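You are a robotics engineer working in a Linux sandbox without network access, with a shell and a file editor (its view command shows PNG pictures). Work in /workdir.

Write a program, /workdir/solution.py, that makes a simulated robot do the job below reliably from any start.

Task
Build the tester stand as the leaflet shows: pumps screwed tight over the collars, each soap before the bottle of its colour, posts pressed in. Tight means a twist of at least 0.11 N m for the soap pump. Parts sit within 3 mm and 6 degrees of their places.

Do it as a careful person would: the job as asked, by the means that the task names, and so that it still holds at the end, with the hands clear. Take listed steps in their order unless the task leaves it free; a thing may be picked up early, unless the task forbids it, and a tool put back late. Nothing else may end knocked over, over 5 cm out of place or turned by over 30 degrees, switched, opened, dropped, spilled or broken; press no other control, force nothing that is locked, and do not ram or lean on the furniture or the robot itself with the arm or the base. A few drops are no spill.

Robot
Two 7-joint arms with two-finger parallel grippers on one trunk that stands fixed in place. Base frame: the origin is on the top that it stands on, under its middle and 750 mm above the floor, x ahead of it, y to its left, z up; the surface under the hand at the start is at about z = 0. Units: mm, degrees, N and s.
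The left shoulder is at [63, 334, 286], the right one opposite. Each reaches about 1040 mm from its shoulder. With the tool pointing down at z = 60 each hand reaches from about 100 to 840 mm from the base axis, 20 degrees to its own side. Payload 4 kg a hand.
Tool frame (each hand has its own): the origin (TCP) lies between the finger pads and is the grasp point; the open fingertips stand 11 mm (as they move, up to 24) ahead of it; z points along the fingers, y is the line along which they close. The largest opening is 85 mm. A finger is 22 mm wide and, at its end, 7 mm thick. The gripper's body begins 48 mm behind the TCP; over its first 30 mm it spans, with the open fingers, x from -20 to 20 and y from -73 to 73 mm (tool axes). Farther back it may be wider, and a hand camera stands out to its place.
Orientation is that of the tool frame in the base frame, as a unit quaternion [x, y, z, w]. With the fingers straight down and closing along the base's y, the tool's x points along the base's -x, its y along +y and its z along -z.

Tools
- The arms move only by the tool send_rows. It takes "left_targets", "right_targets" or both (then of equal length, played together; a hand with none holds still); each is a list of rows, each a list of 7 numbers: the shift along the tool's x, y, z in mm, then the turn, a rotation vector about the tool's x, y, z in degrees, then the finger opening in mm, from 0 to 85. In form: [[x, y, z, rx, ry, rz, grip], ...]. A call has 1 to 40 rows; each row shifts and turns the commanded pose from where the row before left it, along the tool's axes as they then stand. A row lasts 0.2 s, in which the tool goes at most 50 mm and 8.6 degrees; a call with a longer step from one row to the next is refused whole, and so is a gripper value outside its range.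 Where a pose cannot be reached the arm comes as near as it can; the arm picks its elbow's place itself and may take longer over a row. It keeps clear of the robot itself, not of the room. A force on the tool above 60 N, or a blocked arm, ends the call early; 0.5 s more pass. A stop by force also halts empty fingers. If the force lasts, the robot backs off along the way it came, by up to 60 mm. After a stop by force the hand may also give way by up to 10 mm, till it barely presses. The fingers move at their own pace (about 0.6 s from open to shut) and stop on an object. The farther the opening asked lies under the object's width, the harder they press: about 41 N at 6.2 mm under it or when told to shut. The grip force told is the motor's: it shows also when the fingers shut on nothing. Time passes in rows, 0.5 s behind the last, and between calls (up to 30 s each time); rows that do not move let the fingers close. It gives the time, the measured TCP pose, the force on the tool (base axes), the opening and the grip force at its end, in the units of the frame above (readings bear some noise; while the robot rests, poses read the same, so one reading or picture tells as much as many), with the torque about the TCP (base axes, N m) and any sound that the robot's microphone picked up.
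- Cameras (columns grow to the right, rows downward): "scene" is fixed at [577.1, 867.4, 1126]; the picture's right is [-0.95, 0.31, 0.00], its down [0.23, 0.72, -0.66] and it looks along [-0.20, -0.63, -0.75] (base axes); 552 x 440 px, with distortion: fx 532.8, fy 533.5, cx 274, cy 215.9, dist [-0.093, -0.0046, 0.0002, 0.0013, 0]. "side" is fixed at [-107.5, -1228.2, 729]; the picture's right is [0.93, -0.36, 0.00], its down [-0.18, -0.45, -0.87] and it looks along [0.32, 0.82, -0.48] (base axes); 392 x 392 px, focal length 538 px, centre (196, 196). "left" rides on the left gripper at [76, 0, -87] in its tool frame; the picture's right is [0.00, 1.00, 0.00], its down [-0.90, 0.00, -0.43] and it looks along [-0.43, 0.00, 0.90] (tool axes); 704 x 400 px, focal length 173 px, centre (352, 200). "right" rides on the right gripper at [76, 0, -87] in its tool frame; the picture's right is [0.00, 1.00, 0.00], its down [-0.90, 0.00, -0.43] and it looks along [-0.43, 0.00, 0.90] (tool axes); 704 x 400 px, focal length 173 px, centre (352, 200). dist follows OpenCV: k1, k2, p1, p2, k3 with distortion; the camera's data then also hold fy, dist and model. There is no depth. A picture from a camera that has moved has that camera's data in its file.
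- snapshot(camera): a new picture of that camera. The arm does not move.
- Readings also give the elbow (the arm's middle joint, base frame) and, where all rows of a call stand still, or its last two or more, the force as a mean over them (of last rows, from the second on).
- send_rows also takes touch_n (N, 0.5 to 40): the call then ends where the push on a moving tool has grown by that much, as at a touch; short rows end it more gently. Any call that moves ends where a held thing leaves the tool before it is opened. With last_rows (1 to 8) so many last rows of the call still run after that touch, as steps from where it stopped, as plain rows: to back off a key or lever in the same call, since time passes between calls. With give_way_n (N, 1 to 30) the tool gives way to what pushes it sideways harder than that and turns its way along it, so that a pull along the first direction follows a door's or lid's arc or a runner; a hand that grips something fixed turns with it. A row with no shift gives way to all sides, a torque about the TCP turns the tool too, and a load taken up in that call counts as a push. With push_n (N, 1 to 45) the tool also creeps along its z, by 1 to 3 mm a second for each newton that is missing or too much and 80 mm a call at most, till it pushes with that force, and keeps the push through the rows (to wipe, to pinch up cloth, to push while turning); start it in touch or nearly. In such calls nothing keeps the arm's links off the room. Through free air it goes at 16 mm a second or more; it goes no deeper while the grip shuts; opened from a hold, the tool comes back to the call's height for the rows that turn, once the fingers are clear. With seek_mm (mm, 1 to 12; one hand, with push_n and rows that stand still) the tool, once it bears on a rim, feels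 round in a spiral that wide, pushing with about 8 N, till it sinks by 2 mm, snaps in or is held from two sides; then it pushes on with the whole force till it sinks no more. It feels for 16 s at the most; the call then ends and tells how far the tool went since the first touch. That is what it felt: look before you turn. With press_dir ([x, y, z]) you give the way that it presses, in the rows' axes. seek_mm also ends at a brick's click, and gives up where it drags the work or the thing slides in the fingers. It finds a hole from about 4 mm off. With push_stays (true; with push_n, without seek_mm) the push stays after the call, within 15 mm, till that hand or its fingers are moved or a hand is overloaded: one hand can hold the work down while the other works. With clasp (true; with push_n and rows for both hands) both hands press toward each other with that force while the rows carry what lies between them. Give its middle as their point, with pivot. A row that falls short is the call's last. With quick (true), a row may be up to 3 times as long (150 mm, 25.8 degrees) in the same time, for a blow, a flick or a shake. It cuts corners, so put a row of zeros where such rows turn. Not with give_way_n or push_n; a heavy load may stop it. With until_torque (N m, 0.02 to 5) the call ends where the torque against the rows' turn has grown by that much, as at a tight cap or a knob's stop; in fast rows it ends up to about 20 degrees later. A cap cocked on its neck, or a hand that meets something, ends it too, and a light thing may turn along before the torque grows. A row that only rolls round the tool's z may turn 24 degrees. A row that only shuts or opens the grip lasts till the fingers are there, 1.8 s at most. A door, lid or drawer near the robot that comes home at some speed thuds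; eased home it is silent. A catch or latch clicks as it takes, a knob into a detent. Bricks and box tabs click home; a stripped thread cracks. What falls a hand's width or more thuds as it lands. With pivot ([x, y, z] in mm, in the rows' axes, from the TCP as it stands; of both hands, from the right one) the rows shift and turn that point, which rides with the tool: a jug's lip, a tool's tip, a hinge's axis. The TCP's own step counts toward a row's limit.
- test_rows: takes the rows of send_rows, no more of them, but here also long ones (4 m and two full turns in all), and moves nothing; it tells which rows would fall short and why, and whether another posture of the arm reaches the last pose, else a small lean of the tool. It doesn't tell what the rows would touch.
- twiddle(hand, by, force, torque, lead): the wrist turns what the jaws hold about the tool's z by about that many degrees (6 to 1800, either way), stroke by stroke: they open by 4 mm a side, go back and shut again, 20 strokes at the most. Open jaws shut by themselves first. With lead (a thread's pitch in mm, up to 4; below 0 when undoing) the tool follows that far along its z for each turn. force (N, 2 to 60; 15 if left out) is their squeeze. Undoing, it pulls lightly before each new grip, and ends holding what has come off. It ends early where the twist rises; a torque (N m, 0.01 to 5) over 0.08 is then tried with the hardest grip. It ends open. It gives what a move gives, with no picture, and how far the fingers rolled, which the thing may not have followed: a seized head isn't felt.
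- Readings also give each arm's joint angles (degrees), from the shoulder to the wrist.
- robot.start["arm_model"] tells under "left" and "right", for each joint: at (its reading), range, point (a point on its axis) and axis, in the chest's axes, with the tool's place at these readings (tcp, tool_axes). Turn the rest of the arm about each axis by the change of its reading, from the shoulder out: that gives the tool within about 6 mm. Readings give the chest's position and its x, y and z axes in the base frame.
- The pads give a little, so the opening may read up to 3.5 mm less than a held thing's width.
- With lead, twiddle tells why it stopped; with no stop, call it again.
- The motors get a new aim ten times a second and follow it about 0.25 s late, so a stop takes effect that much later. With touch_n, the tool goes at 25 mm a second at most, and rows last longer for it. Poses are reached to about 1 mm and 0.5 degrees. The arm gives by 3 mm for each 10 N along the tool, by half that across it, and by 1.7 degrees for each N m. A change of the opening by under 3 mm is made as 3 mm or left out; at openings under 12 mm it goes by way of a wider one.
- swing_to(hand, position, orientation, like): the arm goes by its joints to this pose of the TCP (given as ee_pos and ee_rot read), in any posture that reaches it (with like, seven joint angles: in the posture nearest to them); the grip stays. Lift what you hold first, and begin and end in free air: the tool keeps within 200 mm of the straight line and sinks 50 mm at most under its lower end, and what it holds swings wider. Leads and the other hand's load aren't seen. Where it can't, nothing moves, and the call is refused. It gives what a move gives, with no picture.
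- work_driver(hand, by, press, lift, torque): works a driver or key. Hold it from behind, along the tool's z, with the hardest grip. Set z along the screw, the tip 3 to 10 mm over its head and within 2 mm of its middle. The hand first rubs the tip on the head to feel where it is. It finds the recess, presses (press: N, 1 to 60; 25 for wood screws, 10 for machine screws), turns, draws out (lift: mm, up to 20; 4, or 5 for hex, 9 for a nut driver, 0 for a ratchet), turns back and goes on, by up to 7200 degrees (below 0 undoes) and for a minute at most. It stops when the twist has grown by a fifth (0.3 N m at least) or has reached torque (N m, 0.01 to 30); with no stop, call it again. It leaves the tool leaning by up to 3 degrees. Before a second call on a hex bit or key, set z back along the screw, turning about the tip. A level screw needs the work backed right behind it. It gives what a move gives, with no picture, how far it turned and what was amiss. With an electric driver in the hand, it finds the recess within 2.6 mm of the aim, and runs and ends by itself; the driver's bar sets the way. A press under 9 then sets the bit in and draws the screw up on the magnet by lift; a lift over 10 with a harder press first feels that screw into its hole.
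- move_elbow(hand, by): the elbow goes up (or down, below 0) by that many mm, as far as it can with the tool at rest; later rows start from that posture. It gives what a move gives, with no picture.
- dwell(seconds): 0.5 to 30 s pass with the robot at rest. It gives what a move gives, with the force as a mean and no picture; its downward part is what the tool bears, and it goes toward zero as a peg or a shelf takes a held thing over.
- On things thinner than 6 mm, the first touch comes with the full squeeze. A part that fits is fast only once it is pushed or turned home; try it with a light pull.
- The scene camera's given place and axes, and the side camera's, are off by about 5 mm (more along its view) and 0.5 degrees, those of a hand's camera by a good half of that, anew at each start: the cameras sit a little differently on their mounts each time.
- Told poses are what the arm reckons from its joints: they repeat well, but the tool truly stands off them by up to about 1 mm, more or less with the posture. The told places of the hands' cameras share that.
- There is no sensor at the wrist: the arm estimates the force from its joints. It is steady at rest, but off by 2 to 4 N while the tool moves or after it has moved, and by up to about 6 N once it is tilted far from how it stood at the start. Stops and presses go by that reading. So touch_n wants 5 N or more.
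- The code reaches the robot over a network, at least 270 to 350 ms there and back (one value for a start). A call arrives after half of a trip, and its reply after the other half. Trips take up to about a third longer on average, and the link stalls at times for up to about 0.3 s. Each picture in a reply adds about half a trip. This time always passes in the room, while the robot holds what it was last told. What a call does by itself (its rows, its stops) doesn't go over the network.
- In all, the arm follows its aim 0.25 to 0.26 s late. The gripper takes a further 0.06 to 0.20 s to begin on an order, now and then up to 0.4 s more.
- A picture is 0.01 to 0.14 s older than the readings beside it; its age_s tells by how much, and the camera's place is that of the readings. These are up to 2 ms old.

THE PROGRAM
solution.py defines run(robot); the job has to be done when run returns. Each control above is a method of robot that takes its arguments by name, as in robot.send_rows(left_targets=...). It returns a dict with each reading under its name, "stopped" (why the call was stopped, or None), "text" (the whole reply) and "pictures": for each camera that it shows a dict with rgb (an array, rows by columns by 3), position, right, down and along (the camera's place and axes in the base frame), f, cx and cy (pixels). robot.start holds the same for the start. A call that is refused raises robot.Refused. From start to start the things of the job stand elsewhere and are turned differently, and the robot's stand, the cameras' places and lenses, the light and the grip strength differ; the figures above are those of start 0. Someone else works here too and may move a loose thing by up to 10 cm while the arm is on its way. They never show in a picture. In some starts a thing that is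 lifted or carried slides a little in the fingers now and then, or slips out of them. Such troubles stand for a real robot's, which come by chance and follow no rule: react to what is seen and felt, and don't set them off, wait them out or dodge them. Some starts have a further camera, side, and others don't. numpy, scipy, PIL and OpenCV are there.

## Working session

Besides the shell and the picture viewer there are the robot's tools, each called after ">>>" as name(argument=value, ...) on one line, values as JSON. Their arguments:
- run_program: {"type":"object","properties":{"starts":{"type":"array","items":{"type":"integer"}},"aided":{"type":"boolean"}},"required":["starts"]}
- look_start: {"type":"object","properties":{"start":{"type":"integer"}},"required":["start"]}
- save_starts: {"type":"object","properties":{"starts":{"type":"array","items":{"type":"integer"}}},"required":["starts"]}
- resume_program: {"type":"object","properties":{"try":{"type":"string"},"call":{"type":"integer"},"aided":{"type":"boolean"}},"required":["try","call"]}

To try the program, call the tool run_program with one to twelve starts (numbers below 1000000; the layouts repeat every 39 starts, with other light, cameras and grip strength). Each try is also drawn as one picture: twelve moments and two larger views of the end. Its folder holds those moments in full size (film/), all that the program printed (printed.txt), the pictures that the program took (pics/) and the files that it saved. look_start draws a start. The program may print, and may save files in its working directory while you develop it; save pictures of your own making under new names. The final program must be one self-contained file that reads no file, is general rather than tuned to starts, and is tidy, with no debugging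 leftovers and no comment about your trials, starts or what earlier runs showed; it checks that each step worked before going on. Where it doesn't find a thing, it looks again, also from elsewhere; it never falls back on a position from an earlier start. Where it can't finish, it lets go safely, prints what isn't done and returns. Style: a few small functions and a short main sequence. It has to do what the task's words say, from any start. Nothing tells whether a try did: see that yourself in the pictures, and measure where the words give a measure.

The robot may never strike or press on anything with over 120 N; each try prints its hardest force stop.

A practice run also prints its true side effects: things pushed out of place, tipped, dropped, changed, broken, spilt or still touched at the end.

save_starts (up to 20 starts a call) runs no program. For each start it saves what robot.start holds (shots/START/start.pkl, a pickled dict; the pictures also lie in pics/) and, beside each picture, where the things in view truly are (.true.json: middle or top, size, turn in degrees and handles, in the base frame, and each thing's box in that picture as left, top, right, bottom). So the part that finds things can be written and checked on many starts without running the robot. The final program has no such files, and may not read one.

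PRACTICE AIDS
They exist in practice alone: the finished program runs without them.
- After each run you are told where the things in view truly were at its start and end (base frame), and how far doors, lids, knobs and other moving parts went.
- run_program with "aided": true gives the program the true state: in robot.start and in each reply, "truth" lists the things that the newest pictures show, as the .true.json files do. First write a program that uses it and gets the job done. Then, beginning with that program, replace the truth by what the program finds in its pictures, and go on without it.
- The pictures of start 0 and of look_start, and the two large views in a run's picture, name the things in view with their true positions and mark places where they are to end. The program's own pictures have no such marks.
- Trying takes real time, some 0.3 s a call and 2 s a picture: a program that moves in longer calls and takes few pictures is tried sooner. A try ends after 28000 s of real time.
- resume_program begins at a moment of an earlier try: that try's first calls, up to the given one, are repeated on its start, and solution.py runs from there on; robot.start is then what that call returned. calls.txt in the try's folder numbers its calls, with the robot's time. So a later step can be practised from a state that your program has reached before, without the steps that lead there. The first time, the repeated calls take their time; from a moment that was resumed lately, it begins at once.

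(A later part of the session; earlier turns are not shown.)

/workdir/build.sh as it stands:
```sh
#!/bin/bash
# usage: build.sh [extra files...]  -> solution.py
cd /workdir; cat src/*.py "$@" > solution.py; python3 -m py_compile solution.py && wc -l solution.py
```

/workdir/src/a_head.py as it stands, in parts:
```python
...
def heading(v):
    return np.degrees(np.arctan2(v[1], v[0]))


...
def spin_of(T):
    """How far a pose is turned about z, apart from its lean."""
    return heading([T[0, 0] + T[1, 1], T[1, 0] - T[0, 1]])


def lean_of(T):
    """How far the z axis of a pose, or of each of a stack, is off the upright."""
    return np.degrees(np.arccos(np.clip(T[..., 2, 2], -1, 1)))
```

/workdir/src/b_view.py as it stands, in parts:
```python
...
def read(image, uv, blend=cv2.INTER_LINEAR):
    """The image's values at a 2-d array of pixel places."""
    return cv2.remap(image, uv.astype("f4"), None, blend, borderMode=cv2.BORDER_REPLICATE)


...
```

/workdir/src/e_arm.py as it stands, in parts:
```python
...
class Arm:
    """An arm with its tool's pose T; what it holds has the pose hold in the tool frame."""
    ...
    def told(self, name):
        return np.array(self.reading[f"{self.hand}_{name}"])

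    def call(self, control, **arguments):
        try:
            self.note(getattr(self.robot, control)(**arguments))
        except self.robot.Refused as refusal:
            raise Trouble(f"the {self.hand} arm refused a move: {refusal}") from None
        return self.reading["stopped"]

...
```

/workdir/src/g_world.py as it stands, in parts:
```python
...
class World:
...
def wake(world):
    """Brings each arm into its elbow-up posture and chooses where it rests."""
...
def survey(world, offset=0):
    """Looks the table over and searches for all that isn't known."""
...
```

```bash
cd /workdir; cat src/e_arm.py src/f_plan.py src/g_world.py dev/dbg.py dev/x2.py
```

```text
# ---------------------------------------------------------------- the arms

UPPER_ARM, FOREARM, HAND_LENGTH = 420.8, 314.3, 309.3
DOWN = np.diag([1.0, -1.0, -1.0, 1.0])
CAMERA = np.array([76.0, 0.0, -87.0])
LOWEST = np.array([-150, -120, -FAR, 18, -115, 7, -168])
HIGHEST = np.array([150, 120, FAR, 143, 115, 113, 168])


def tool(position, yaw, tilt=0.0):
    """The tool pointing down with its camera toward yaw; tilt leans its back end toward the camera's side."""
    return pose(position, yaw, tilt) @ DOWN


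def line(A, B, step=45.0, turn=8.0):
    """Poses on the straight way from A to B, without A."""
    spin = Rotation.from_matrix(A[:3, :3].T @ B[:3, :3]).as_rotvec(degrees=True)
    shift = B[:3, 3] - A[:3, 3]
    n = int(max(norm(shift) / step, norm(spin) / turn)) + 1
    return [shifted(A @ twist(np.r_[0, 0, 0, spin * k / n]), shift * k / n) for k in range(1, n + 1)]


class Arm:
    """An arm with its tool's pose T; what it holds has the pose hold in the tool frame."""

    def __init__(self, robot, hand):
        self.robot, self.hand, self.side = robot, hand, 1 if hand == "left" else -1
        self.shoulder = np.array([*robot.start["arm_model"][hand]["point"][0][:2], robot.start["chest position"][2]])
        self.column = Thing("column", pose(self.shoulder * [1, 1, 0]))
        self.opening, self.held, self.hold, self.rest = 85.0, None, None, None
        self.lens, self.white = np.eye(4), table_colour(robot.start["pictures"][hand]["rgb"])
        self.note(robot.start)

    def note(self, reading):
        self.reading = reading
        self.T = pose(self.told("ee_pos"))
        self.T[:3, :3] = Rotation.from_quat(self.told("ee_rot")).as_matrix()
        if self.held:
            self.held.T = self.T @ self.hold

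    def told(self, name):
        return np.array(self.reading[f"{self.hand}_{name}"])

    def call(self, control, **arguments):
        try:
            self.note(getattr(self.robot, control)(**arguments))
        except self.robot.Refused as refusal:
            raise Trouble(f"the {self.hand} arm refused a move: {refusal}") from None
        return self.reading["stopped"]

    def look(self):
        self.call("snapshot", camera=self.hand)
        picture = self.reading["pictures"][self.hand]
        view = View(picture, table_colour(picture["rgb"], self.white))
        view.arm, view.tool, view.T = self, self.T, view.told @ self.lens
        view.mask_hand(round(float(self.told("width"))))
        return view

    def posture(self, T):
        """For poses of the tool, with the elbow up: the joint angles, the elbow and the wrist."""
        wrist = T[..., :3, 3] - HAND_LENGTH * T[..., :3, 2]
        d = wrist - self.shoulder
        span, turn = norm(d, axis=-1), np.arctan2(d[..., 1], d[..., 0])
        bend = np.arccos(np.clip((span ** 2 - UPPER_ARM ** 2 - FOREARM ** 2) / (2 * UPPER_ARM * FOREARM), -1, 1))
        lean = np.arccos(d[..., 2] / span) - np.arctan2(FOREARM * np.sin(bend), UPPER_ARM + FOREARM * np.cos(bend))
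        elbow = self.shoulder + UPPER_ARM * np.stack(
            [np.sin(lean) * np.cos(turn), np.sin(lean) * np.sin(turn), np.cos(lean)], -1)
        forearm = Rotation.from_euler("ZY", np.stack([turn, lean + bend], -1)).as_matrix()
        R = np.swapaxes(forearm, -1, -2) @ T[..., :3, :3]
        swivel, nod = np.arctan2(R[..., 1, 2], R[..., 0, 2]), np.arccos(np.clip(R[..., 2, 2], -1, 1))
        spin = np.arctan2(R[..., 0, 1] - R[..., 1, 0], -R[..., 0, 0] - R[..., 1, 1])
        joints = [-self.side * turn, lean, 0 * turn, bend, self.side * swivel, nod, self.side * (spin - swivel)]
        return np.degrees(np.stack(joints, -1)), elbow, wrist

    def ease(self, T):
        """How many degrees the joints stay off their limits; below 0 the pose is out of reach."""
        q = self.posture(T)[0]
        return np.minimum(HIGHEST - q, q - LOWEST).min(-1)

    def follow(self, path, **options):
        """Sends the tool along the poses; tells why it was stopped, if it was."""
        poses = [self.T] + [T for A, B in zip([self.T, *path], path) for T in line(A, B, 49, 8.4)]
        steps = inv(poses[:-1]) @ poses[1:]
        turns = Rotation.from_matrix(steps[:, :3, :3]).as_rotvec(degrees=True)
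        rows = np.c_[steps[:, :3, 3], turns, np.full(len(steps), self.opening)].tolist()
        for first in range(0, len(rows), 40):
            stopped = self.call("send_rows", **{self.hand + "_targets": rows[first:first + 40]}, **options)
            if self.held and self.told("width") < self.width - 2.5:
                lost, self.held = self.held, None
                raise Trouble(f"the {lost} slipped out of the fingers")
            if stopped:
                return stopped
        return None

    def move(self, T, step=45.0, **options):
        return self.follow(line(self.T, T, step), **options)

    def off(self, T):
        return norm(self.T[:3, 3] - T[:3, 3])

    def grip(self, opening):
        self.opening, self.held = min(opening, 85.0), None
        self.follow([self.T])
        self.width = float(self.told("width"))

    def swing(self, T):
        self.call("swing_to", hand=self.hand, position=T[:3, 3].tolist(), like=self.posture(T)[0].tolist(),
                  orientation=Rotation.from_matrix(T[:3, :3]).as_quat().tolist())

    def raise_elbow(self):
        sag = self.posture(self.T)[1][2] - self.told("elbow")[2]
        if sag > 20:
            self.call("move_elbow", hand=self.hand, by=float(sag))

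    def polar(self, T):
        """The wrist's bearing and distance from the shoulder, the tool's height, its lean and its spin."""
        d = T[:3, 3] - HAND_LENGTH * T[:3, 2] - self.shoulder
        R = pose(yaw=-heading(d)) @ T @ DOWN
        lean = Rotation.from_matrix((R @ pose(yaw=-spin_of(R)))[:3, :3]).as_rotvec(degrees=True)
        return np.array([heading(d), norm(d[:2]), T[2, 3], lean[0], lean[1], spin_of(R)])

    def from_polar(self, values):
        """The pose, or the stack of poses, for such values."""
        bearing, distance, height, lean_x, lean_y, spin = np.array(values, float).T[..., None]
        turn = np.array([0, 0, 0, 0, 0, 1])
        T = twist(bearing * turn) @ twist(np.concatenate([distance, 0 * spin, height, lean_x, lean_y, 0 * spin], -1))
        T = T @ twist(spin * turn) @ DOWN
        return shifted(T, (self.shoulder + HAND_LENGTH * T[..., :3, 2]) * [1, 1, 0])

    def arc(self, a, b):
        """Poses from the polar values a to b, some 10 mm apart."""
        d = b - a
        length = norm([np.radians(d[0]) * max(a[1], b[1]), d[1], d[2]]) + np.radians(norm(d[3:5])) * HAND_LENGTH
        n = max(length / 10.5, (abs(d[0] + d[5]) + norm(d[3:5])) / 2, abs(d[0]) / 2)
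        return self.from_polar(np.linspace(a, b, int(n) + 2))


# ---------------------------------------------------------------- keeping clear

class Relief:
    """The heights of things on a grid over the table."""
    CELL, CORNER, SIZE = 1.5, np.array([-450, -1150]), np.array([950, 1500])

    def __init__(self, things):
        self.tall = [thing for thing in things if thing.centre[2] > 120 and thing.radius > 150]
        self.maps = {0: np.zeros(self.SIZE, "f4")}
        for thing in things:
            for solid in thing.solids:
                self.add(thing.T, solid)

    def cells(self, points):
        return np.clip(((points[..., :2] - self.CORNER) / self.CELL + 0.5).astype(int), 0, self.SIZE - 1)

    def add(self, T, solid):
        cells = self.cells(apply(T, solid.corners))
        window = tuple(slice(low, high + 1) for low, high in zip(cells.min(0), cells.max(0)))
        places = np.dstack(np.mgrid[window]) * self.CELL + self.CORNER - T[:2, 3]
        normals = solid.planes[:, :3] @ T[:3, :3].T + 1e-7
        z = T[2, 3] - (places @ normals[:, :2].T + solid.planes[:, 3]) / normals[:, 2]
        top, bottom = z[..., normals[:, 2] > 0].min(-1), z[..., normals[:, 2] < 0].max(-1)
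        self.maps[0][window] = np.maximum(self.maps[0][window], np.where(top > bottom, top, 0))

    def gaps(self, points, margins):
        """For each margin, how far each set of points stays above all that is within this margin beside them."""
        cells = self.cells(points) @ [self.SIZE[1], 1]
        for margin in set(margins) - set(self.maps):
            size = 2 * round(margin / self.CELL) + 1
            self.maps[margin] = cv2.dilate(self.maps[0], cv2.getStructuringElement(cv2.MORPH_ELLIPSE, (size, size)))
        return np.array([(points[..., 2] - self.maps[margin].take(cells)).min(-1) for margin in margins])

    def elbow_room(self, arm, poses):
        """For a stack of tool poses, how far the arm's links stay from the tall things."""
        _, elbow, wrist = arm.posture(poses)
        links = np.vstack([np.linspace(elbow, wrist, 6), np.linspace(arm.shoulder, elbow, 4)[1:3]])
        return np.min([thing.distance(links).min(0) for thing in self.tall if thing is not arm.column], axis=0) - 50


def strain(arm, relief, poses, skin):
    """How awkward each tool pose is; infinite where it is out of reach or the hand would meet something."""
    flat = poses.reshape(-1, 4, 4)
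    ease = np.minimum(arm.ease(flat), arm.ease(shifted(flat, 70 * UP)))
    lean = 180 - lean_of(flat)
    cost = 2 * ramp(ease, 25, 0) ** 2 + (lean / 45) ** 2 + (arm.posture(flat)[0][:, 6] / 300) ** 2
    cost[(ease < 0) | (lean > 92)] = np.inf
    within = np.flatnonzero(cost < np.inf)
    for part in np.array_split(within, len(within) // 300 + 1) if len(within) else []:
        near = relief.gaps(apply(flat[part], skin), (1.5, 4.5, 9)) < 0.5
        room = relief.elbow_room(arm, flat[part])
        cost[part] += np.where(near[0] | (room < 0), np.inf, 1.5 * near[1] + 0.5 * near[2] + ramp(room, 40, 0))
    return cost.reshape(poses.shape[:-2])


def route(arm, relief, start, goal, skin, floor):
    """Poses from above the start to above the goal, as low as is safe; None where there is no way."""
    a, b = arm.polar(start), arm.polar(goal)
    for radius in (None, 420, 230):
        stops = [a] + [np.array([p[0], radius, p[2], 0, 0, p[5]]) for p in (a, b) if radius] + [b]
        path = np.vstack([arm.arc(p, q) for p, q in zip(stops, stops[1:])])
        steps = np.abs(np.subtract.outer(*[np.arange(len(path))] * 2))
        for gap in relief.gaps(apply(path, skin), (15, 4.5, 1.5)):
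            need = np.maximum(path[:, 2, 3] + np.maximum(25 - gap, 0), floor)
            raised = path.copy()
            raised[:, 2, 3] = (need - 5 * np.maximum(steps - 4, 0)).max(1)
            smooth = np.abs(np.diff(arm.posture(raised)[0], axis=0)).max() < 20
            if smooth and arm.ease(raised).min() > -4 and relief.elbow_room(arm, raised).min() > -5:
                return [raised[0], *raised[:-1:4], raised[-1]]
    return None


# ---------------------------------------------------------------- choosing grasps

GRIPS = {  # the height of the pinch, how far the tips reach past it, the width there, and its price
    "bottle": [(56, 8, 40, 0), (84, 8, 21.6, 2.5)],
    "collar": [(5, 3.5, 38, 0), (7, 3.5, 38, 0.7), (8.5, 3.5, 38, 2)],
    "pump": [(11, 6.5, 28.7, 0), (-13, 5, 11.2, 2), (-35, 4, 4.6, 3)],
    "dish": [(10, 5, 55, 0), (14, 4.5, 55, 0.1), (16.5, 4.5, 55, 1)],
    "soap": [(10, 5.5, 39, 0), (18.5, 4.5, 39, 0.1), (20.5, 4.5, 39, 1.5)],
    "holder": [(45, 9, 40, 0)], "post": [(125, 10, 16, 0)], "sign": [(52, 10, 3, 0)],
}
PERIODS = {"bottle": 90, "post": 180, "sign": 180}  # after how many degrees a thing looks the same; the rest is round
TILTS = np.array([-90, -70, -55, -45, -37, -30, -20, -10, 0, 10, 20, 30, 37, 45, 55, 70, 90])
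Plan = namedtuple("Plan", "cost arm pick put goal width")


def grasps(kind, grip):
    """The tool's poses on a thing, one for each tilt; a shallow grip uses the pads' lower corner."""
    height, depth, width, _ = grip
    slides = np.clip(TILTS / 5, -5, 5) * (depth < 6 and kind != "pump")
    return np.array([tool(height * UP, 0, tilt) @ pose([-slide, 0, depth - fingertip(width)])
                     for tilt, slide in zip(TILTS, slides)])


def turned(kind, T):
    """The poses that are as good as T; of a lying thing, those with its y axis level."""
    period = PERIODS.get(kind, 15)
    if lean_of(T) < 25:
        return T @ twist(np.arange(0, 360, period)[:, None] * [0, 0, 0, 0, 0, 1])
    level = heading(T[2])
    level = period * round(level / period) if kind in PERIODS else level
    return np.array([T @ pose(yaw=level + turn) for turn in (0, 180)])


def openings(kind, width):
    """How far the fingers open to take a thing and to let it go."""
    return width + 10, 54 if kind == "pump" and width > 20 else width + 7


def holds(arm, relief, thing, poses, letting_go):
    """For each of the thing's poses and each grasp: the cost of the tool's best turn, and its pose."""
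    turns = np.array([turned(thing.kind, T) for T in poses])
    costs, tools = [], []
    for grip in GRIPS[thing.kind]:
        skin = hand_skin(openings(thing.kind, grip[2])[letting_go], grip[2])
        options = turns[:, None] @ grasps(thing.kind, grip)[:, None]
        cost = strain(arm, relief, options, skin) + grip[3] / 2
        if poses[0] is thing.T:
            within = cost < np.inf
            cost[within] += np.where(Relief([thing]).gaps(apply(options[within], skin), [0])[0] < 0, np.inf, 0)
            cost += 0.1 * norm(options[..., :3, :3] - arm.T[:3, :3], axis=(-2, -1))
        costs.append(cost.min(-1))
        tools.append(np.take_along_axis(options, cost.argmin(-1)[..., None, None, None], 2)[:, :, 0])
    return np.hstack(costs), np.hstack(tools)


def best_plan(world, thing, goals, onward=0.0, ignored=()):
    """The easiest way to carry the thing to one of the goals; onward is what each of them costs later."""
    plans = []
    for arm in world.arms:
        relief = world.relief(arm, [thing, *ignored])
        pick_cost, picks = holds(arm, relief, thing, [thing.T], False)
        put_cost, puts = holds(arm, relief, thing, goals, True)
        cost = pick_cost + put_cost + np.reshape(onward, (-1, 1)) + 0.4 * (arm is not world.active)
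        if thing.kind == "pump":  # the camera is to see the tube
            cost += 1.5 * np.tile(TILTS < 0, len(GRIPS["pump"]))
        goal, grasp = np.unravel_index(cost.argmin(), cost.shape)
        width = GRIPS[thing.kind][grasp // len(TILTS)][2]
        plans.append(Plan(cost.min(), arm, picks[0, grasp], puts[goal, grasp], goals[goal], width))
    return min(plans, key=lambda plan: plan.cost)


def free_poses(world, thing):
    """Poses in which the thing can be left on free spots of the table."""
    spots = apply(world.table, np.mgrid[-700:-200:35.0, 90:1120:35.0, 0:1.0].reshape(3, -1).T)
    room = np.min([other.distance(spots + 8 * UP) for other in world.known([thing]) if other.kind != "holder"]
                  + [norm(spots - other.centre, axis=1) - 50 for other in world.known([thing]) if other.kind == "holder"],
                  axis=0) - (thing.radius if thing.kind == "pump" else 28)
    liking = np.minimum(room, 70) - norm(spots - world.base.centre, axis=1) / 20
    chosen = []
    for i in np.argsort(-liking):
        if room[i] > 15 and len(chosen) < 10 and all(norm(spots[i] - spot) > 100 for spot in chosen):
            chosen.append(spots[i])
    if thing.kind == "pump":
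        return [pose(spot + 14.4 * UP, yaw, 90) @ pose(15 * UP) for spot in chosen for yaw in range(0, 360, 45)]
    return [pose(spot, yaw) for spot in chosen for yaw in range(0, PERIODS.get(thing.kind, 1), 30)]


def relay_plan(world, thing, goal, ignored=()):
    """The easiest way to set the thing down where it can be taken better."""
    poses, onward = free_poses(world, thing), []
    if not poses or thing.kind == "sign":
        return Plan(np.inf, *[None] * 5)
    for arm in world.arms:
        relief = world.relief(arm, [thing])
        onward.append((holds(arm, relief, thing, poses, False)[0] + holds(arm, relief, thing, [goal], True)[0]).min(1))
    return best_plan(world, thing, poses, np.minimum(np.min(onward, axis=0), 15) + 2, ignored)


# ---------------------------------------------------------------- knowing the table

SCENTS = ("yellow", "pink", "teal")
LEAST_MERIT = {"base": 0.4, "leaflet": 0.2, "rack": 0.2, "post": 0.07, "foot": 0.1, "sign": 0.08, "carton": 0.15,
               "bottle": 0.12, "dish": 0.3, "holder": 0.3, "soap": 0.3, "collar": 0.25, "pump": 0.22}
STOCK = ([("base", None), ("leaflet", None), ("leaflet", None), ("rack", None), ("post", None), ("post", None),
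          ("foot", None), ("sign", None)] + [("carton", colour) for colour in ("purple", "green", "orange")] * 2
         + [("bottle", colour) for colour in SCENTS] + [("dish", None)] * 3 + [("holder", None)]
         + [("soap", colour) for colour in SCENTS] + [("collar", None)] * 3 + [("pump", None)] * 3)


class World:
    def __init__(self, robot):
        self.arms, self.active = [Arm(robot, hand) for hand in HANDS], None
        self.table = find_table([View(p, table_colour(p["rgb"])) for p in robot.start["pictures"].values()])
        self.wall = Thing("wall", self.table)
        self.things = [Thing(kind, None, colour) for kind, colour in STOCK]
        self.things += [self.wall, Thing("mast", np.eye(4))] + [arm.column for arm in self.arms]
        self.base = self.things[0]

    def known(self, but=()):
        return [thing for thing in self.things if thing.T is not None and thing not in but]

    def relief(self, arm, but=()):
        """What is in the way of this arm while the other one rests."""
        resting = [Thing("arm", pose(other.column.T[:3, 3], other.polar(other.rest)[0]))
                   for other in self.arms if other is not arm and other.rest is not None]
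        return Relief(self.known(but) + resting)

    def covers(self, views, *but):
        return {view: view.cover(self.known(but)) for view in views}

    def area(self, centre=None, half=0):
        """A grid over the part of the table that belongs to the job, or over a square of it."""
        low, high = np.array([-780, 10]), np.array([-10, 1260])
        if centre is not None:
            middle = np.clip(apply(inv(self.table), centre)[:2], low, high)
            low, high = np.maximum(low, middle - half), np.minimum(high, middle + half)
        return apply(self.table, np.mgrid[low[0]:high[0]:4.0, low[1]:high[1]:4.0, 0:1.0][..., 0].transpose(1, 2, 0))


def likely_poses(world, thing, covers):
    """Where a thing is to be expected by its kind."""
    holders = {other.kind: other.T for other in world.known()}
    if thing.kind == "post" and "rack" in holders:
        return [holders["rack"] @ pose([x, 0, 4]) for x in (-104, -58, 58, 104)]
    if thing.kind == "sign" and "foot" in holders:
        return [holders["foot"] @ pose([0, 0, 5])]
    if thing.kind == "leaflet":
        rests = [world.table @ pose([-100, y, 0]) for y in range(300, 1600, 200)]
        return [climb(thing, nearest(covers, T[:3, 3]), T, [30, 120, 0, 0, 0, 4])[0] for T in rests]
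    return []


def find(world, thing, views, area):
    """Finds the thing in the views, where it was or else in the area; tells whether it did."""
    covers, least = world.covers(views, thing), LEAST_MERIT[thing.kind]
    fits = [judge(thing, T, covers) for T in ([thing.T] if thing.T is not None else likely_poses(world, thing, covers))]
    if max([merit for merit, _ in fits], default=0) < 1.8 * least and thing.kind != "leaflet":
        rough = guesses(thing, covers, area)
        fits += [judge(thing, T, covers) for T in rough + [T @ pose(yaw=180) for T in rough if thing is world.base]]
    merit, T = max(fits, key=lambda fit: fit[0], default=(0, None))
    note("find", thing, round(merit, 2), T)
    thing.T = T if merit > least else None
    return merit > least


def calibrate(world, views):
    """Finds how each hand's camera truly sits, from the finger pads and, once it is known, the base."""
    base = world.base.T
    sights = [(Thing("pads", view.tool), view, view.rim - FAR * (view.rim == 0)) for view in views]
    if base is not None:
        sights += [(world.base, view, cover) for view, cover in world.covers(views, world.base).items()
                   if norm(view.T[:3, 3] - base[:3, 3]) < 620]

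    def place(x):
        for arm, offset in zip(world.arms, x[:12].reshape(2, 6)):
            arm.lens = twist(offset)
        for view in views:
            view.T = view.told @ view.arm.lens
        if base is not None:
            world.base.T = base @ pose([x[12], x[13], 0], x[14])

    align(sights, place, [4, 4, 6, *[0.01 if base is None else 0.35] * 3] * 2 + [5, 5, 2], (14, 10, 6, 4, 3, 2, 2))
    for view in views:
        view.mask_hand(85)


def travel(world, arm, goal, floor=150):
    """Takes the hand up and over to above the goal; the other arm is first sent to rest."""
    if world.active not in (None, arm):
        travel(world, world.active, world.active.rest)
    world.active = arm
    arm.raise_elbow()
    opening = round(max(arm.told("width"), arm.opening))
    skin = hand_skin(opening, opening)
    if arm.held:
        skin = np.vstack([skin, apply(arm.hold, arm.held.skin)])
    path = route(arm, world.relief(arm, [arm.held]), arm.T, goal, skin, floor)
    if path is None:
        raise Trouble(f"there is no way for the {arm.hand} arm")
    stopped = arm.follow(line(arm.T, path[0], 20 if arm.held else 45) + path)
    if stopped or arm.off(path[-1]) > 12:
        raise Trouble(f"the {arm.hand} arm did not get to its goal: {stopped}")


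def vantage(world, point, height):
    """The arm and the tool pose that bring a camera most easily to this height above the point."""
    spots = point * [1, 1, 0] + np.vstack([[height * UP]] + [circle(radius, height, n=8) for radius in (70, 150, 260)])
    best = []
    for arm in world.arms:
        poses = np.array([[tool(spot, heading(spot - arm.shoulder) + spin) @ pose(-CAMERA) for spin in (0, -70, 70)]
                          for spot in spots])
        cost = strain(arm, world.relief(arm), poses, hand_skin(85, 85) * [1.2, 1.2, 1])
        cost += norm((spots - point)[:, :2], axis=1)[:, None] / 100 + abs(norm((point - arm.shoulder)[:2]) - 480) / 500
        best.append((cost.min(), arm, poses.reshape(-1, 4, 4)[cost.argmin()]))
    return min(best, key=lambda option: option[0])[1:]


def look_around(world, points, height):
    """Pictures from above those of the points that a hand gets to."""
    stops, views = [vantage(world, point, height) for point in points], []
    stops.sort(key=lambda stop: (stop[0] is not world.active, stop[0].side * stop[0].polar(stop[1])[0] * -1))
    for arm, T in stops:
        try:
            arm.opening = arm.opening if arm.held else 85.0
            travel(world, arm, T, height - 87)
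            views.append(arm.look())
        except Trouble as trouble:
            note(trouble)
    return views


def wake(world):
    """Brings each arm into its elbow-up posture and chooses where it rests."""
    for arm in world.arms:
        bearing, distance = arm.polar(arm.T)[:2]
        home = arm.from_polar([bearing, min(distance, 380), 340, 0, 0, 0])
        above = shifted(arm.T, UP * max(340 - arm.T[2, 3], 0))
        arm.follow(line(arm.T, above) + line(above, shifted(above, home[:3, 3] - above[:3, 3])))
        arm.swing(home)
        aside = heading(world.table[:, 0]) + arm.side * np.arange(75, -120, -15)
        rests = arm.from_polar([[bearing, 240, 340, 0, 0, 0] for bearing in aside])
        relief, skin = world.relief(arm), hand_skin(85, 85) * [1.3, 1.3, 1]
        arm.rest = next((T for T in rests if route(arm, relief, arm.T, T, skin, 340)), home)
        travel(world, arm, arm.rest)


def survey(world, offset=0):
    """Looks the table over and searches for all that isn't known."""
    points = [apply(world.table, np.array([x - offset / 2, y + offset, 0.0])) for y in range(130, 1100, 240) for x in (-180, -480)]
    views = look_around(world, points, 425 - offset / 2)
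    if world.base.T is None:
        calibrate(world, views)
        world.table = world.wall.T = find_table(views)
        if find(world, world.base, views, world.area()):
            calibrate(world, views)
    for thing in world.things * 2:
        if thing.T is None:
            find(world, thing, views, world.area())
    return views


np.set_printoptions(precision=1, suppress=True, linewidth=200)
def brief(x):
    if isinstance(x, np.ndarray) and x.shape == (4, 4):
        return f"[{x[0,3]:.1f} {x[1,3]:.1f} {x[2,3]:.1f} yaw {spin_of(x) if x[2,2]>0.5 else heading(x[:,0] if x[2,2]<-.5 else x[:,2]):.1f} lean {min(lean_of(x),180-lean_of(x)) if abs(x[2,2])>.5 else lean_of(x):.1f}]"
    if isinstance(x, (float, np.floating)):
        return f"{x:.2f}"
    return x
CLOCK = {"t": 0, "n": 0}
def note(*a):
    import time
    print(f"#{CLOCK['n']} t{CLOCK['t']:.0f} c{time.process_time():.0f}", *map(brief, a), flush=True)
_call = Arm.call
def _logged(self, control, **k):
    try:
        return _call(self, control, **k)
    finally:
        r = self.reading
        CLOCK["n"] += 1; CLOCK["t"] = r["time_s"]
        if control == "snapshot":
            import pickle
            with open("trace.pkl", "ab") as f:
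                pickle.dump((CLOCK["n"], self.hand, self.T, self.lens, float(self.told("width")), self.white, [(t.kind, t.T, t.colour, t.placed, t is self.held) for t in WORLD[0].things]), f)
        else:
            extra = [l for l in r["text"].splitlines() if not l.startswith(("left_", "right_", "time_s", "chest", "left j", "right j"))]
            opts = {a: b for a, b in k.items() if "targets" not in a and a not in ("hand", "like", "position", "orientation")}
            print(f"  {CLOCK['n']} {self.hand[0]} {control[:5]} {opts or ''} {brief(self.T)} w{self.told('width')} F{self.told('wrist_force')} q3 {self.told('joint angles')[2]:.0f}", " | ".join(extra)[:260], flush=True)
Arm.call = _logged
WORLD = []
_init = World.__init__
def _winit(self, robot):
    WORLD[:] = [self]; _init(self, robot)
World.__init__ = _winit


def run(robot):
    import pickle
    world = World(robot)
    wake(world)
    survey(world)
    pickle.dump((world.table, [(t.kind, t.T, t.colour) for t in world.things], [(a.lens, a.rest) for a in world.arms]), open("world.pkl", "wb"))
    print("MISSING", [t for t in world.things if t.T is None], CLOCK)
```

```bash
cd /workdir; sed -i 's/opening = round(max(arm.told("width"), arm.opening))/opening = round(max(float(arm.told("width")), arm.opening))/' src/g_world.py; ./build.sh dev/dbg.py dev/x2.py; cat dev/lib.py dev/common.py dev/sh.py; ls runs | tail -5
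```

```text
1053 solution.py
import sys,pickle,time; sys.path.insert(0,'/workdir/dev')
from common import *
for f in sorted(glob.glob('/workdir/src/*.py')): exec(compile(open(f).read(),f,'exec'))
np.set_printoptions(precision=2,suppress=True,linewidth=170)
def mounts(s):
    d=pickle.load(open(f'/workdir/shots/{s%39}/start.pkl','rb')); M={}
    for h in HANDS:
        T=pose(d[h+'_ee_pos']); T[:3,:3]=Rotation.from_quat(d[h+'_ee_rot']).as_matrix(); M[h]=inv(T)@View(d['pictures'][h],np.zeros(3)).told
    return M
def hv(c,w=85,known=np.array([.13,.06,5.]),D=np.eye(4),M=mounts(0)):
    v=View(c,table_colour(c['rgb'],known)); v.tool=v.told@inv(M[c['cam']]); v.cam=c['cam']; v.name=c['name']; v.opening=w
    v.T=v.told@D
    m=np.zeros(v.blind.shape,'u1')
    for p in gripper_parts(w)[:-2]: v.paint(m,apply(v.tool,p.reshape(-1,3)),1)
    v.grip=m; v.edge=v.blind.copy(); v.blind[cv2.dilate(m,np.ones((5,5)))>0]=FAR
    return v
def show(v,things,S=4,crop=300,others=(),cover=None,centre=None,gamma=1):
    im=cv2.resize(v.rgb,None,fx=S,fy=S,interpolation=cv2.INTER_CUBIC); allp=[]
    if gamma!=1: im=(255*(im/255.)**gamma).astype('u1')
    for t in things:
        P,N,rim=outline(t,v,v.cover([o for o in others if o is not t]) if cover is None else cover)
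        uv=v.project(apply(t.T,P))[0]; allp+=list(uv)
        for p in uv: cv2.circle(im,tuple(np.int32((p+.5)*S*8-4)),7,(255,0,255) if t.colour not in('pink','red') else (0,0,255),-1,shift=3)
    if crop:
        c=((np.min(allp,0)+np.max(allp,0))/2 if allp else v.project(things[0].centre)[0])*S if centre is None else np.array(centre)*S
        h=crop//2; x,y=int(np.clip(c[0],h,im.shape[1]-h)),int(np.clip(c[1],h,im.shape[0]-h)); im=im[y-h:y+h,x-h:x+h].copy()
    cv2.putText(im,getattr(v,'name',''),(2,12),0,.45,(255,0,0),1)
    return im
def views(s):
    run,D=pickle.load(open('/workdir/dev/Ds.pkl','rb'))[s]; M=mounts(s)
    return [hv(c,M=M,D=D[c['cam']]) for c in load(run) if c['cam'] in HANDS and not c['name'].startswith('000')]
def wire(v,bodies,S=3,crop=420,centre=None,gamma=.7):
    im=cv2.resize(v.rgb,None,fx=S,fy=S,interpolation=cv2.INTER_CUBIC); im=(255*(im/255.)**gamma).astype('u1')
    for P in bodies:
        uv,d=v.project(P)
        if d.min()<10: continue
        cv2.polylines(im,[cv2.convexHull(np.int32((uv+.5)*S*8-4))],True,(255,0,255),1,shift=3)
    c=v.project(np.array(centre,float))[0]*S; h=crop//2; x,y=int(np.clip(c[0],h,im.shape[1]-h)),int(np.clip(c[1],h,im.shape[0]-h)); im=im[y-h:y+h,x-h:x+h].copy()
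    cv2.putText(im,getattr(v,'name',''),(2,12),0,.45,(255,0,0),1); return im
def bodies(ts): return [apply(u.T,s.corners) for u in ts for s in u.solids]
def views0():
    D,_=pickle.load(open('/workdir/dev/D0.pkl','rb'))
    C=[c for c in load('007_start0')+load('008_start0')+[c for c in load('004_start0') if c['name']>'037'] if c['cam'] in HANDS and not c['name'].startswith('000') and c['name'] not in('076_right','078_right','080_right','073_right')]
    return [hv(c,D=D[c['cam']]) for c in C]
def sheet(cov,ts,n=4,S=3,crop=380,sig=[4,4,0,0,0,4],skip=0):
    t=ts[0]; near=nearest(cov,t.centre,7+skip)
    for u in ts: q=refine(u,near,sig,(8,6,4,2,2)); print(u,round(q,2),u.T[:3,3],round(heading(u.T[:,0]),1))
    return [wire(v,bodies(ts),centre=t.centre,S=max(1,min(S,crop/2.4/t.radius*v.project(t.centre)[1]/173)),crop=crop) for v in list(near)[skip:n+skip]]
import cv2,numpy as np,json,glob,pickle
def load(run, pat='*'):
    out=[]
    for f in sorted(glob.glob(f'/workdir/runs/{run}/pics/{pat}.png')):
        c=json.load(open(f[:-3]+'json')); c['rgb']=cv2.imread(f)[...,::-1].copy(); c['name']=f.split('/')[-1][:-4]; c['cam']=c['name'].split('_')[1]; out.append(c)
    return out
def truth(s): return json.load(open(f'/workdir/shots/{s%39}/pics/000_scene.true.json'))['things']
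def tile(ims,cols,out):
    h=max(i.shape[0] for i in ims); w=max(i.shape[1] for i in ims); rows=(len(ims)+cols-1)//cols
    M=np.zeros((rows*h,cols*w,3),np.uint8)
    for k,i in enumerate(ims): M[k//cols*h:k//cols*h+i.shape[0],k%cols*w:k%cols*w+i.shape[1]]=i
    cv2.imwrite(out,M[...,::-1])
def draw(v,things,others=(),S=4,crop=None,edges=False,G=None):
    im=cv2.resize(v.rgb,None,fx=S,fy=S,interpolation=cv2.INTER_CUBIC); allp=[]
    for t in things:
        P,N,rim=G['outline'](t,v,others)
        uv=v.project(G['apply'](t.T,P))[0]; allp+=list(uv)
        for p in uv: cv2.circle(im,tuple(np.int32((p+.5)*S*8-4)),8,(255,0,255) if t.colour not in('pink','red') else (0,0,255),-1,shift=3)
    if crop and allp:
        c=(np.min(allp,0)+np.max(allp,0))/2*S; h=crop//2; x,y=int(np.clip(c[0],h,im.shape[1]-h)),int(np.clip(c[1],h,im.shape[0]-h)); im=im[y-h:y+h,x-h:x+h]
    return im.copy()
import sys; sys.path.insert(0,'dev')
from common import *
# usage: sh.py run first last [cols] [scale] [x0 x1 y0 y1]
a=sys.argv; cs=[c for c in load(a[1]) if not c['name'].startswith('000')]
print([c['name'] for c in cs])
cs=cs[int(a[2]):int(a[3]) or None]; cols=int(a[4]) if len(a)>4 else 3; S=float(a[5]) if len(a)>5 else 1.5
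x0,x1,y0,y1=map(int,a[6:10]) if len(a)>9 else (192,512,50,310)
ims=[]
for c in cs:
    im=cv2.resize(c['rgb'][y0:y1,x0:x1],None,fx=S,fy=S,interpolation=cv2.INTER_CUBIC); cv2.putText(im,c['name'],(3,14),0,.5,(255,0,0),1); ims.append(im)
tile(ims,cols,'view/a.png')
017_start0
018_start0
019_start0
020_start4
020_start5
```

>>> run_program(starts=[4,5])

```text
start 4: the program crashed; ended at 37 s after 9 calls; force stops 0; side effects: none; picture: runs/021_start4/film.png
truly, at the start (base frame, mm): tester stand base middle [335.0, 87.0, 18.0], turned -133.0 degrees; ginger tester bottle middle [600.0, 359.0, 46.0], turned 29.0 degrees; tester collar middle [631.0, 443.0, 5.0], turned 13.0 degrees; soap dish middle [-2.0, 206.0, 9.0], turned -55.0 degrees; round ginger soap middle [69.0, 138.0, 11.0], turned -20.0 degrees; lotus tester bottle middle [239.0, 389.0, 46.0], turned 166.0 degrees; tester collar middle [205.0, 306.0, 5.0], turned 77.0 degrees; soap dish middle [-69.0, -198.0, 9.0], turned 12.0 degrees; round lotus soap middle [178.0, -246.0, 11.0], turned 39.0 degrees; seaweed tester bottle middle [447.0, 319.0, 46.0], turned -71.0 degrees; tester collar middle [371.0, 346.0, 5.0], turned -113.0 degrees; soap dish middle [-101.0, 55.0, 9.0], turned -120.0 degrees; round seaweed soap middle [149.0, 193.0, 11.0], turned -93.0 degrees; scent strip holder middle [111.0, -19.0, 37.0], turned -38.0 degrees; hand care sign middle [142.0, -138.0, 36.0], turned -156.0 degrees; soap pump middle [604.0, 161.0, 10.0], turned -67.0 degrees
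truly, at the end (base frame, mm): tester stand base middle [335.0, 87.0, 18.0], turned -133.0 degrees; ginger tester bottle middle [600.0, 359.0, 46.0], turned 29.0 degrees; tester collar middle [631.0, 443.0, 5.0], turned 13.0 degrees; soap dish middle [-2.0, 206.0, 9.0], turned -55.0 degrees; round ginger soap middle [69.0, 138.0, 11.0], turned -20.0 degrees; lotus tester bottle middle [239.0, 389.0, 46.0], turned 166.0 degrees; tester collar middle [205.0, 306.0, 5.0], turned 77.0 degrees; soap dish middle [-69.0, -198.0, 9.0], turned 12.0 degrees; round lotus soap middle [178.0, -246.0, 11.0], turned 39.0 degrees; seaweed tester bottle middle [447.0, 319.0, 46.0], turned -71.0 degrees; tester collar middle [371.0, 346.0, 5.0], turned -113.0 degrees; soap dish middle [-101.0, 55.0, 9.0], turned -120.0 degrees; round seaweed soap middle [149.0, 193.0, 11.0], turned -93.0 degrees; scent strip holder middle [111.0, -19.0, 37.0], turned -38.0 degrees; hand care sign middle [142.0, -138.0, 36.0], turned -156.0 degrees; soap pump middle [604.0, 161.0, 10.0], turned -67.0 degrees
  1 l send_  [415.1 350.0 339.7 yaw -179.9 lean 0.0] w85.2 F[-1.  -0.2  0.7] q3 76 
  2 l swing  [415.2 350.5 339.7 yaw 3.1 lean 0.4] w85.2 F[0.3 1.  1.2] q3 1 
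  3 l send_  [267.4 449.1 341.2 yaw 30.2 lean 0.3] w85.2 F[-0.2  1.1  0.3] q3 12 
  4 r send_  [316.5 -50.9 339.8 yaw 180.0 lean 0.5] w85.2 F[-1.4  0.3  0.5] q3 0 
  5 r swing  [316.9 -49.7 340.3 yaw 47.4 lean 0.3] w85.2 F[ 0.1 -0.2  0.5] q3 2 
  6 l send_  [268.2 450.8 341.2 yaw 30.0 lean 0.1] w85.2 F[ 0.6  0.  -0.3] q3 12 
  7 r send_  [268.1 -210.9 340.8 yaw 30.0 lean 0.2] w85.2 F[0.4 1.2 0.7] q3 8 
  8 r send_  [241.3 -263.1 338.3 yaw -71.7 lean 0.2] w85.2 F[0.  1.  0.5] q3 -2 
Traceback (most recent call last):
  File "solution.py", line 1027, in _logged
    return _call(self, control, **k)
  File "solution.py", line 588, in call
    self.note(getattr(self.robot, control)(**arguments))
    ~~~~~~~~~^^^^^^^^^^^^^^^^^^^^^^^^^^^^^^^^^^^^^^^^^^^
  File "solution.py", line 578, in note
    self.T = pose(self.told("ee_pos"))
                  ~~~~~~~~~^^^^^^^^^^
  File "solution.py", line 584, in told
    return np.array(self.reading[f"{self.hand}_{name}"])
                    ~~~~~~~~~~~~^^^^^^^^^^^^^^^^^^^^^^^
KeyError: 'right_ee_pos'

During handling of the above exception, another exception occurred:

Traceback (most recent call last):
  File "solution.py", line 1051, in run
    survey(world)
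    ~~~~~~^^^^^^^
  File "solution.py", line 1001, in survey
    views = look_around(world, points, 425 - offset / 2)
  File "solution.py", line 977, in look_around
    views.append(arm.look())
                 ~~~~~~~~^^
  File "solution.py", line 594, in look
    self.call("snapshot", camera=self.hand)
    ~~~~~~~~~^^^^^^^^^^^^^^^^^^^^^^^^^^^^^^
  File "solution.py", line 1030, in _logged
    CLOCK["n"] += 1; CLOCK["t"] = r["time_s"]
                                  ~^^^^^^^^^^
KeyError: 'time_s'

start 5: the program crashed; ended at 36 s after 9 calls; force stops 0; side effects: none; picture: runs/021_start5/film.png
truly, at the start (base frame, mm): tester stand base middle [350.0, -100.0, 18.0], turned -90.0 degrees; ginger tester bottle middle [151.0, 64.0, 46.0], turned 168.0 degrees; tester collar middle [354.0, 109.0, 5.0], turned 130.0 degrees; soap dish middle [145.0, -242.0, 9.0], turned -70.0 degrees; round ginger soap middle [372.0, -356.0, 11.0], turned -107.0 degrees; lotus tester bottle middle [307.0, 249.0, 46.0], turned -5.0 degrees; tester collar middle [373.0, 313.0, 5.0], turned -117.0 degrees; soap dish middle [293.0, -500.0, 9.0], turned -121.0 degrees; round lotus soap middle [243.0, -332.0, 11.0], turned 114.0 degrees; seaweed tester bottle middle [534.0, 263.0, 46.0], turned 164.0 degrees; tester collar middle [132.0, 148.0, 5.0], turned 60.0 degrees; soap dish middle [209.0, -504.0, 9.0], turned 180.0 degrees; round seaweed soap middle [610.0, -403.0, 11.0], turned 120.0 degrees; scent strip holder middle [181.0, -77.0, 37.0], turned 0.0 degrees; hand care sign middle [465.0, -420.0, 36.0], turned -90.0 degrees; soap pump middle [575.0, 138.0, 10.0], turned 32.0 degrees
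truly, at the end (base frame, mm): tester stand base middle [350.0, -100.0, 18.0], turned -90.0 degrees; ginger tester bottle middle [151.0, 64.0, 46.0], turned 168.0 degrees; tester collar middle [354.0, 109.0, 5.0], turned 130.0 degrees; soap dish middle [145.0, -242.0, 9.0], turned -70.0 degrees; round ginger soap middle [372.0, -356.0, 11.0], turned -107.0 degrees; lotus tester bottle middle [307.0, 249.0, 46.0], turned -5.0 degrees; tester collar middle [373.0, 313.0, 5.0], turned -117.0 degrees; soap dish middle [293.0, -500.0, 9.0], turned -121.0 degrees; round lotus soap middle [243.0, -332.0, 11.0], turned 114.0 degrees; seaweed tester bottle middle [534.0, 263.0, 46.0], turned 164.0 degrees; soap dish middle [209.0, -504.0, 9.0], turned 180.0 degrees; round seaweed soap middle [610.0, -403.0, 11.0], turned 120.0 degrees; scent strip holder middle [181.0, -77.0, 37.0], turned 0.0 degrees; hand care sign middle [465.0, -420.0, 36.0], turned -90.0 degrees; soap pump middle [575.0, 138.0, 10.0], turned 32.0 degrees; soap pump middle [212.0, 255.0, 11.0], turned -66.0 degrees
  1 l send_  [354.7 90.9 339.7 yaw -180.0 lean 0.2] w85.2 F[-1.8 -0.7  1.3] q3 -3 
  2 l swing  [354.4 90.3 340.3 yaw -39.0 lean 0.3] w85.2 F[-0.4  0.   1.8] q3 1 
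  3 l send_  [123.1 562.1 338.7 yaw 75.0 lean 0.2] w85.2 F[-0.5  0.9 -0.7] q3 43 
  4 r send_  [425.6 -434.0 338.9 yaw 180.0 lean 0.1] w85.2 F[1.  1.4 0.7] q3 76 
  5 r swing  [425.3 -434.2 339.5 yaw -15.7 lean 0.1] w85.2 F[1.3 2.2 0. ] q3 4 
  6 l send_  [122.7 562.1 340.1 yaw 74.8 lean 0.3] w85.2 F[-1.1  0.7 -1.4] q3 42 
  7 r send_  [121.5 -560.2 340.7 yaw -75.5 lean 0.2] w85.2 F[2.4 1.2 1.6] q3 25 
  8 r send_  [258.2 -481.8 338.1 yaw -124.1 lean 0.6] w85.2 F[1.7 1.2 0.7] q3 -35 
Traceback (most recent call last):
  File "solution.py", line 1027, in _logged
    return _call(self, control, **k)
  File "solution.py", line 588, in call
    self.note(getattr(self.robot, control)(**arguments))
    ~~~~~~~~~^^^^^^^^^^^^^^^^^^^^^^^^^^^^^^^^^^^^^^^^^^^
  File "solution.py", line 578, in note
    self.T = pose(self.told("ee_pos"))
                  ~~~~~~~~~^^^^^^^^^^
  File "solution.py", line 584, in told
    return np.array(self.reading[f"{self.hand}_{name}"])
                    ~~~~~~~~~~~~^^^^^^^^^^^^^^^^^^^^^^^
KeyError: 'right_ee_pos'

During handling of the above exception, another exception occurred:

Traceback (most recent call last):
  File "solution.py", line 1051, in run
    survey(world)
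    ~~~~~~^^^^^^^
  File "solution.py", line 1001, in survey
    views = look_around(world, points, 425 - offset / 2)
  File "solution.py", line 977, in look_around
    views.append(arm.look())
                 ~~~~~~~~^^
  File "solution.py", line 594, in look
    self.call("snapshot", camera=self.hand)
    ~~~~~~~~~^^^^^^^^^^^^^^^^^^^^^^^^^^^^^^
  File "solution.py", line 1030, in _logged
    CLOCK["n"] += 1; CLOCK["t"] = r["time_s"]
                                  ~^^^^^^^^^^
KeyError: 'time_s'
```

```bash
cd /workdir; python3 - <<'E'
import re
p='src/e_arm.py'; s=open(p).read()
s=s.replace('''        self.call("snapshot", camera=self.hand)
        picture = self.reading["pictures"][self.hand]
''','''        picture = self.robot.snapshot(camera=self.hand)["pictures"][self.hand]
''')
open(p,'w').write(s)
E
cat > dev/dbg.py <<'E'


np.set_printoptions(precision=1, suppress=True, linewidth=200)
import time as _time, pickle as _pickle
LOG = open("log.txt", "w")
def brief(x):
    if isinstance(x, np.ndarray) and x.shape == (4, 4):
        return f"[{x[0,3]:.1f} {x[1,3]:.1f} {x[2,3]:.1f} yaw {spin_of(x) if x[2,2]>0.5 else heading(x[:,0] if x[2,2]<-.5 else x[:,2]):.1f} lean {min(lean_of(x),180-lean_of(x)) if abs(x[2,2])>.5 else lean_of(x):.1f}]"
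    if isinstance(x, (float, np.floating)):
        return f"{x:.2f}"
    return x
CLOCK = {"t": 0, "n": 0, "pics": 0}
def note(*a):
    print(f"#{CLOCK['n']} t{CLOCK['t']:.0f} c{_time.process_time():.0f}", *map(brief, a), flush=True, file=LOG)
def state():
    w = WORLD[0]
    return dict(n=CLOCK["n"], table=w.table, active=w.active and w.active.hand,
                things=[(t.kind, t.T, t.colour, t.placed) for t in w.things],
                arms=[dict(T=a.T, lens=a.lens, rest=a.rest, white=a.white, opening=a.opening, width=float(a.told("width")), hold=a.hold, held=w.things.index(a.held) if a.held else None) for a in w.arms])
_call, _look = Arm.call, Arm.look
def _logged(self, control, **k):
    try:
        return _call(self, control, **k)
    finally:
        r = self.reading
        CLOCK["n"] += 1; CLOCK["t"] = r["time_s"]
        extra = [l for l in r["text"].splitlines() if not l.startswith(("left_", "right_", "time_s", "chest", "left j", "right j"))]
        opts = {a: b for a, b in k.items() if "targets" not in a and a not in ("hand", "like", "position", "orientation")}
        q = self.told('joint angles')
        print(f"  {CLOCK['n']} {self.hand[0]} {control[:5]} {opts or ''} {brief(self.T)} w{self.told('width')} F{self.told('wrist_force')} q3 {q[2]:.0f} q7 {q[6]:.0f}", " | ".join(extra)[:260], flush=True, file=LOG)
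def _looked(self):
    view = _look(self)
    CLOCK["n"] += 1; CLOCK["pics"] += 1
    print(f"  {CLOCK['n']} {self.hand[0]} look", file=LOG, flush=True)
    with open("trace.pkl", "ab") as f:
        _pickle.dump(dict(state(), hand=self.hand), f)
    return view
Arm.call, Arm.look = _logged, _looked
WORLD = []
_init = World.__init__
def _winit(self, robot):
    WORLD[:] = [self]; _init(self, robot)
World.__init__ = _winit
E
cat > dev/x2.py <<'E'


def run(robot):
    world = World(robot)
    wake(world)
    survey(world)
    _pickle.dump(state(), open("world.pkl", "wb"))
    print("MISSING", [t for t in world.things if t.T is None], CLOCK)
E
./build.sh dev/dbg.py dev/x2.py
```

```text
1060 solution.py
```

>>> run_program(starts=[4])

```text
start 4: the program ran to its end; ended at 81 s after 29 calls; force stops 0; side effects: none; picture: runs/022_start4/film.png
truly, at the start (base frame, mm): tester stand base middle [335.0, 87.0, 18.0], turned -133.0 degrees; ginger tester bottle middle [600.0, 359.0, 46.0], turned 29.0 degrees; tester collar middle [631.0, 443.0, 5.0], turned 13.0 degrees; soap dish middle [-2.0, 206.0, 9.0], turned -55.0 degrees; round ginger soap middle [69.0, 138.0, 11.0], turned -20.0 degrees; lotus tester bottle middle [239.0, 389.0, 46.0], turned 166.0 degrees; tester collar middle [205.0, 306.0, 5.0], turned 77.0 degrees; soap dish middle [-69.0, -198.0, 9.0], turned 12.0 degrees; round lotus soap middle [178.0, -246.0, 11.0], turned 39.0 degrees; seaweed tester bottle middle [447.0, 319.0, 46.0], turned -71.0 degrees; tester collar middle [371.0, 346.0, 5.0], turned -113.0 degrees; soap dish middle [-101.0, 55.0, 9.0], turned -120.0 degrees; round seaweed soap middle [149.0, 193.0, 11.0], turned -93.0 degrees; scent strip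 holder middle [111.0, -19.0, 37.0], turned -38.0 degrees; hand care sign middle [142.0, -138.0, 36.0], turned -156.0 degrees; soap pump middle [604.0, 161.0, 10.0], turned -67.0 degrees
truly, at the end (base frame, mm): tester stand base middle [335.0, 87.0, 18.0], turned -133.0 degrees; ginger tester bottle middle [600.0, 359.0, 46.0], turned 29.0 degrees; tester collar middle [631.0, 443.0, 5.0], turned 13.0 degrees; soap dish middle [-2.0, 206.0, 9.0], turned -55.0 degrees; round ginger soap middle [69.0, 138.0, 11.0], turned -20.0 degrees; lotus tester bottle middle [239.0, 389.0, 46.0], turned 166.0 degrees; tester collar middle [205.0, 306.0, 5.0], turned 77.0 degrees; soap dish middle [-69.0, -198.0, 9.0], turned 12.0 degrees; round lotus soap middle [178.0, -246.0, 11.0], turned 39.0 degrees; seaweed tester bottle middle [447.0, 319.0, 46.0], turned -71.0 degrees; tester collar middle [371.0, 346.0, 5.0], turned -113.0 degrees; soap dish middle [-101.0, 55.0, 9.0], turned -120.0 degrees; round seaweed soap middle [149.0, 193.0, 11.0], turned -93.0 degrees; scent strip holder middle [111.0, -19.0, 37.0], turned -38.0 degrees; hand care sign middle [142.0, -138.0, 36.0], turned -156.0 degrees; soap pump middle [604.0, 161.0, 10.0], turned -67.0 degrees
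MISSING [leaflet, pump] {'t': 80.3, 'n': 29, 'pics': 10}
```

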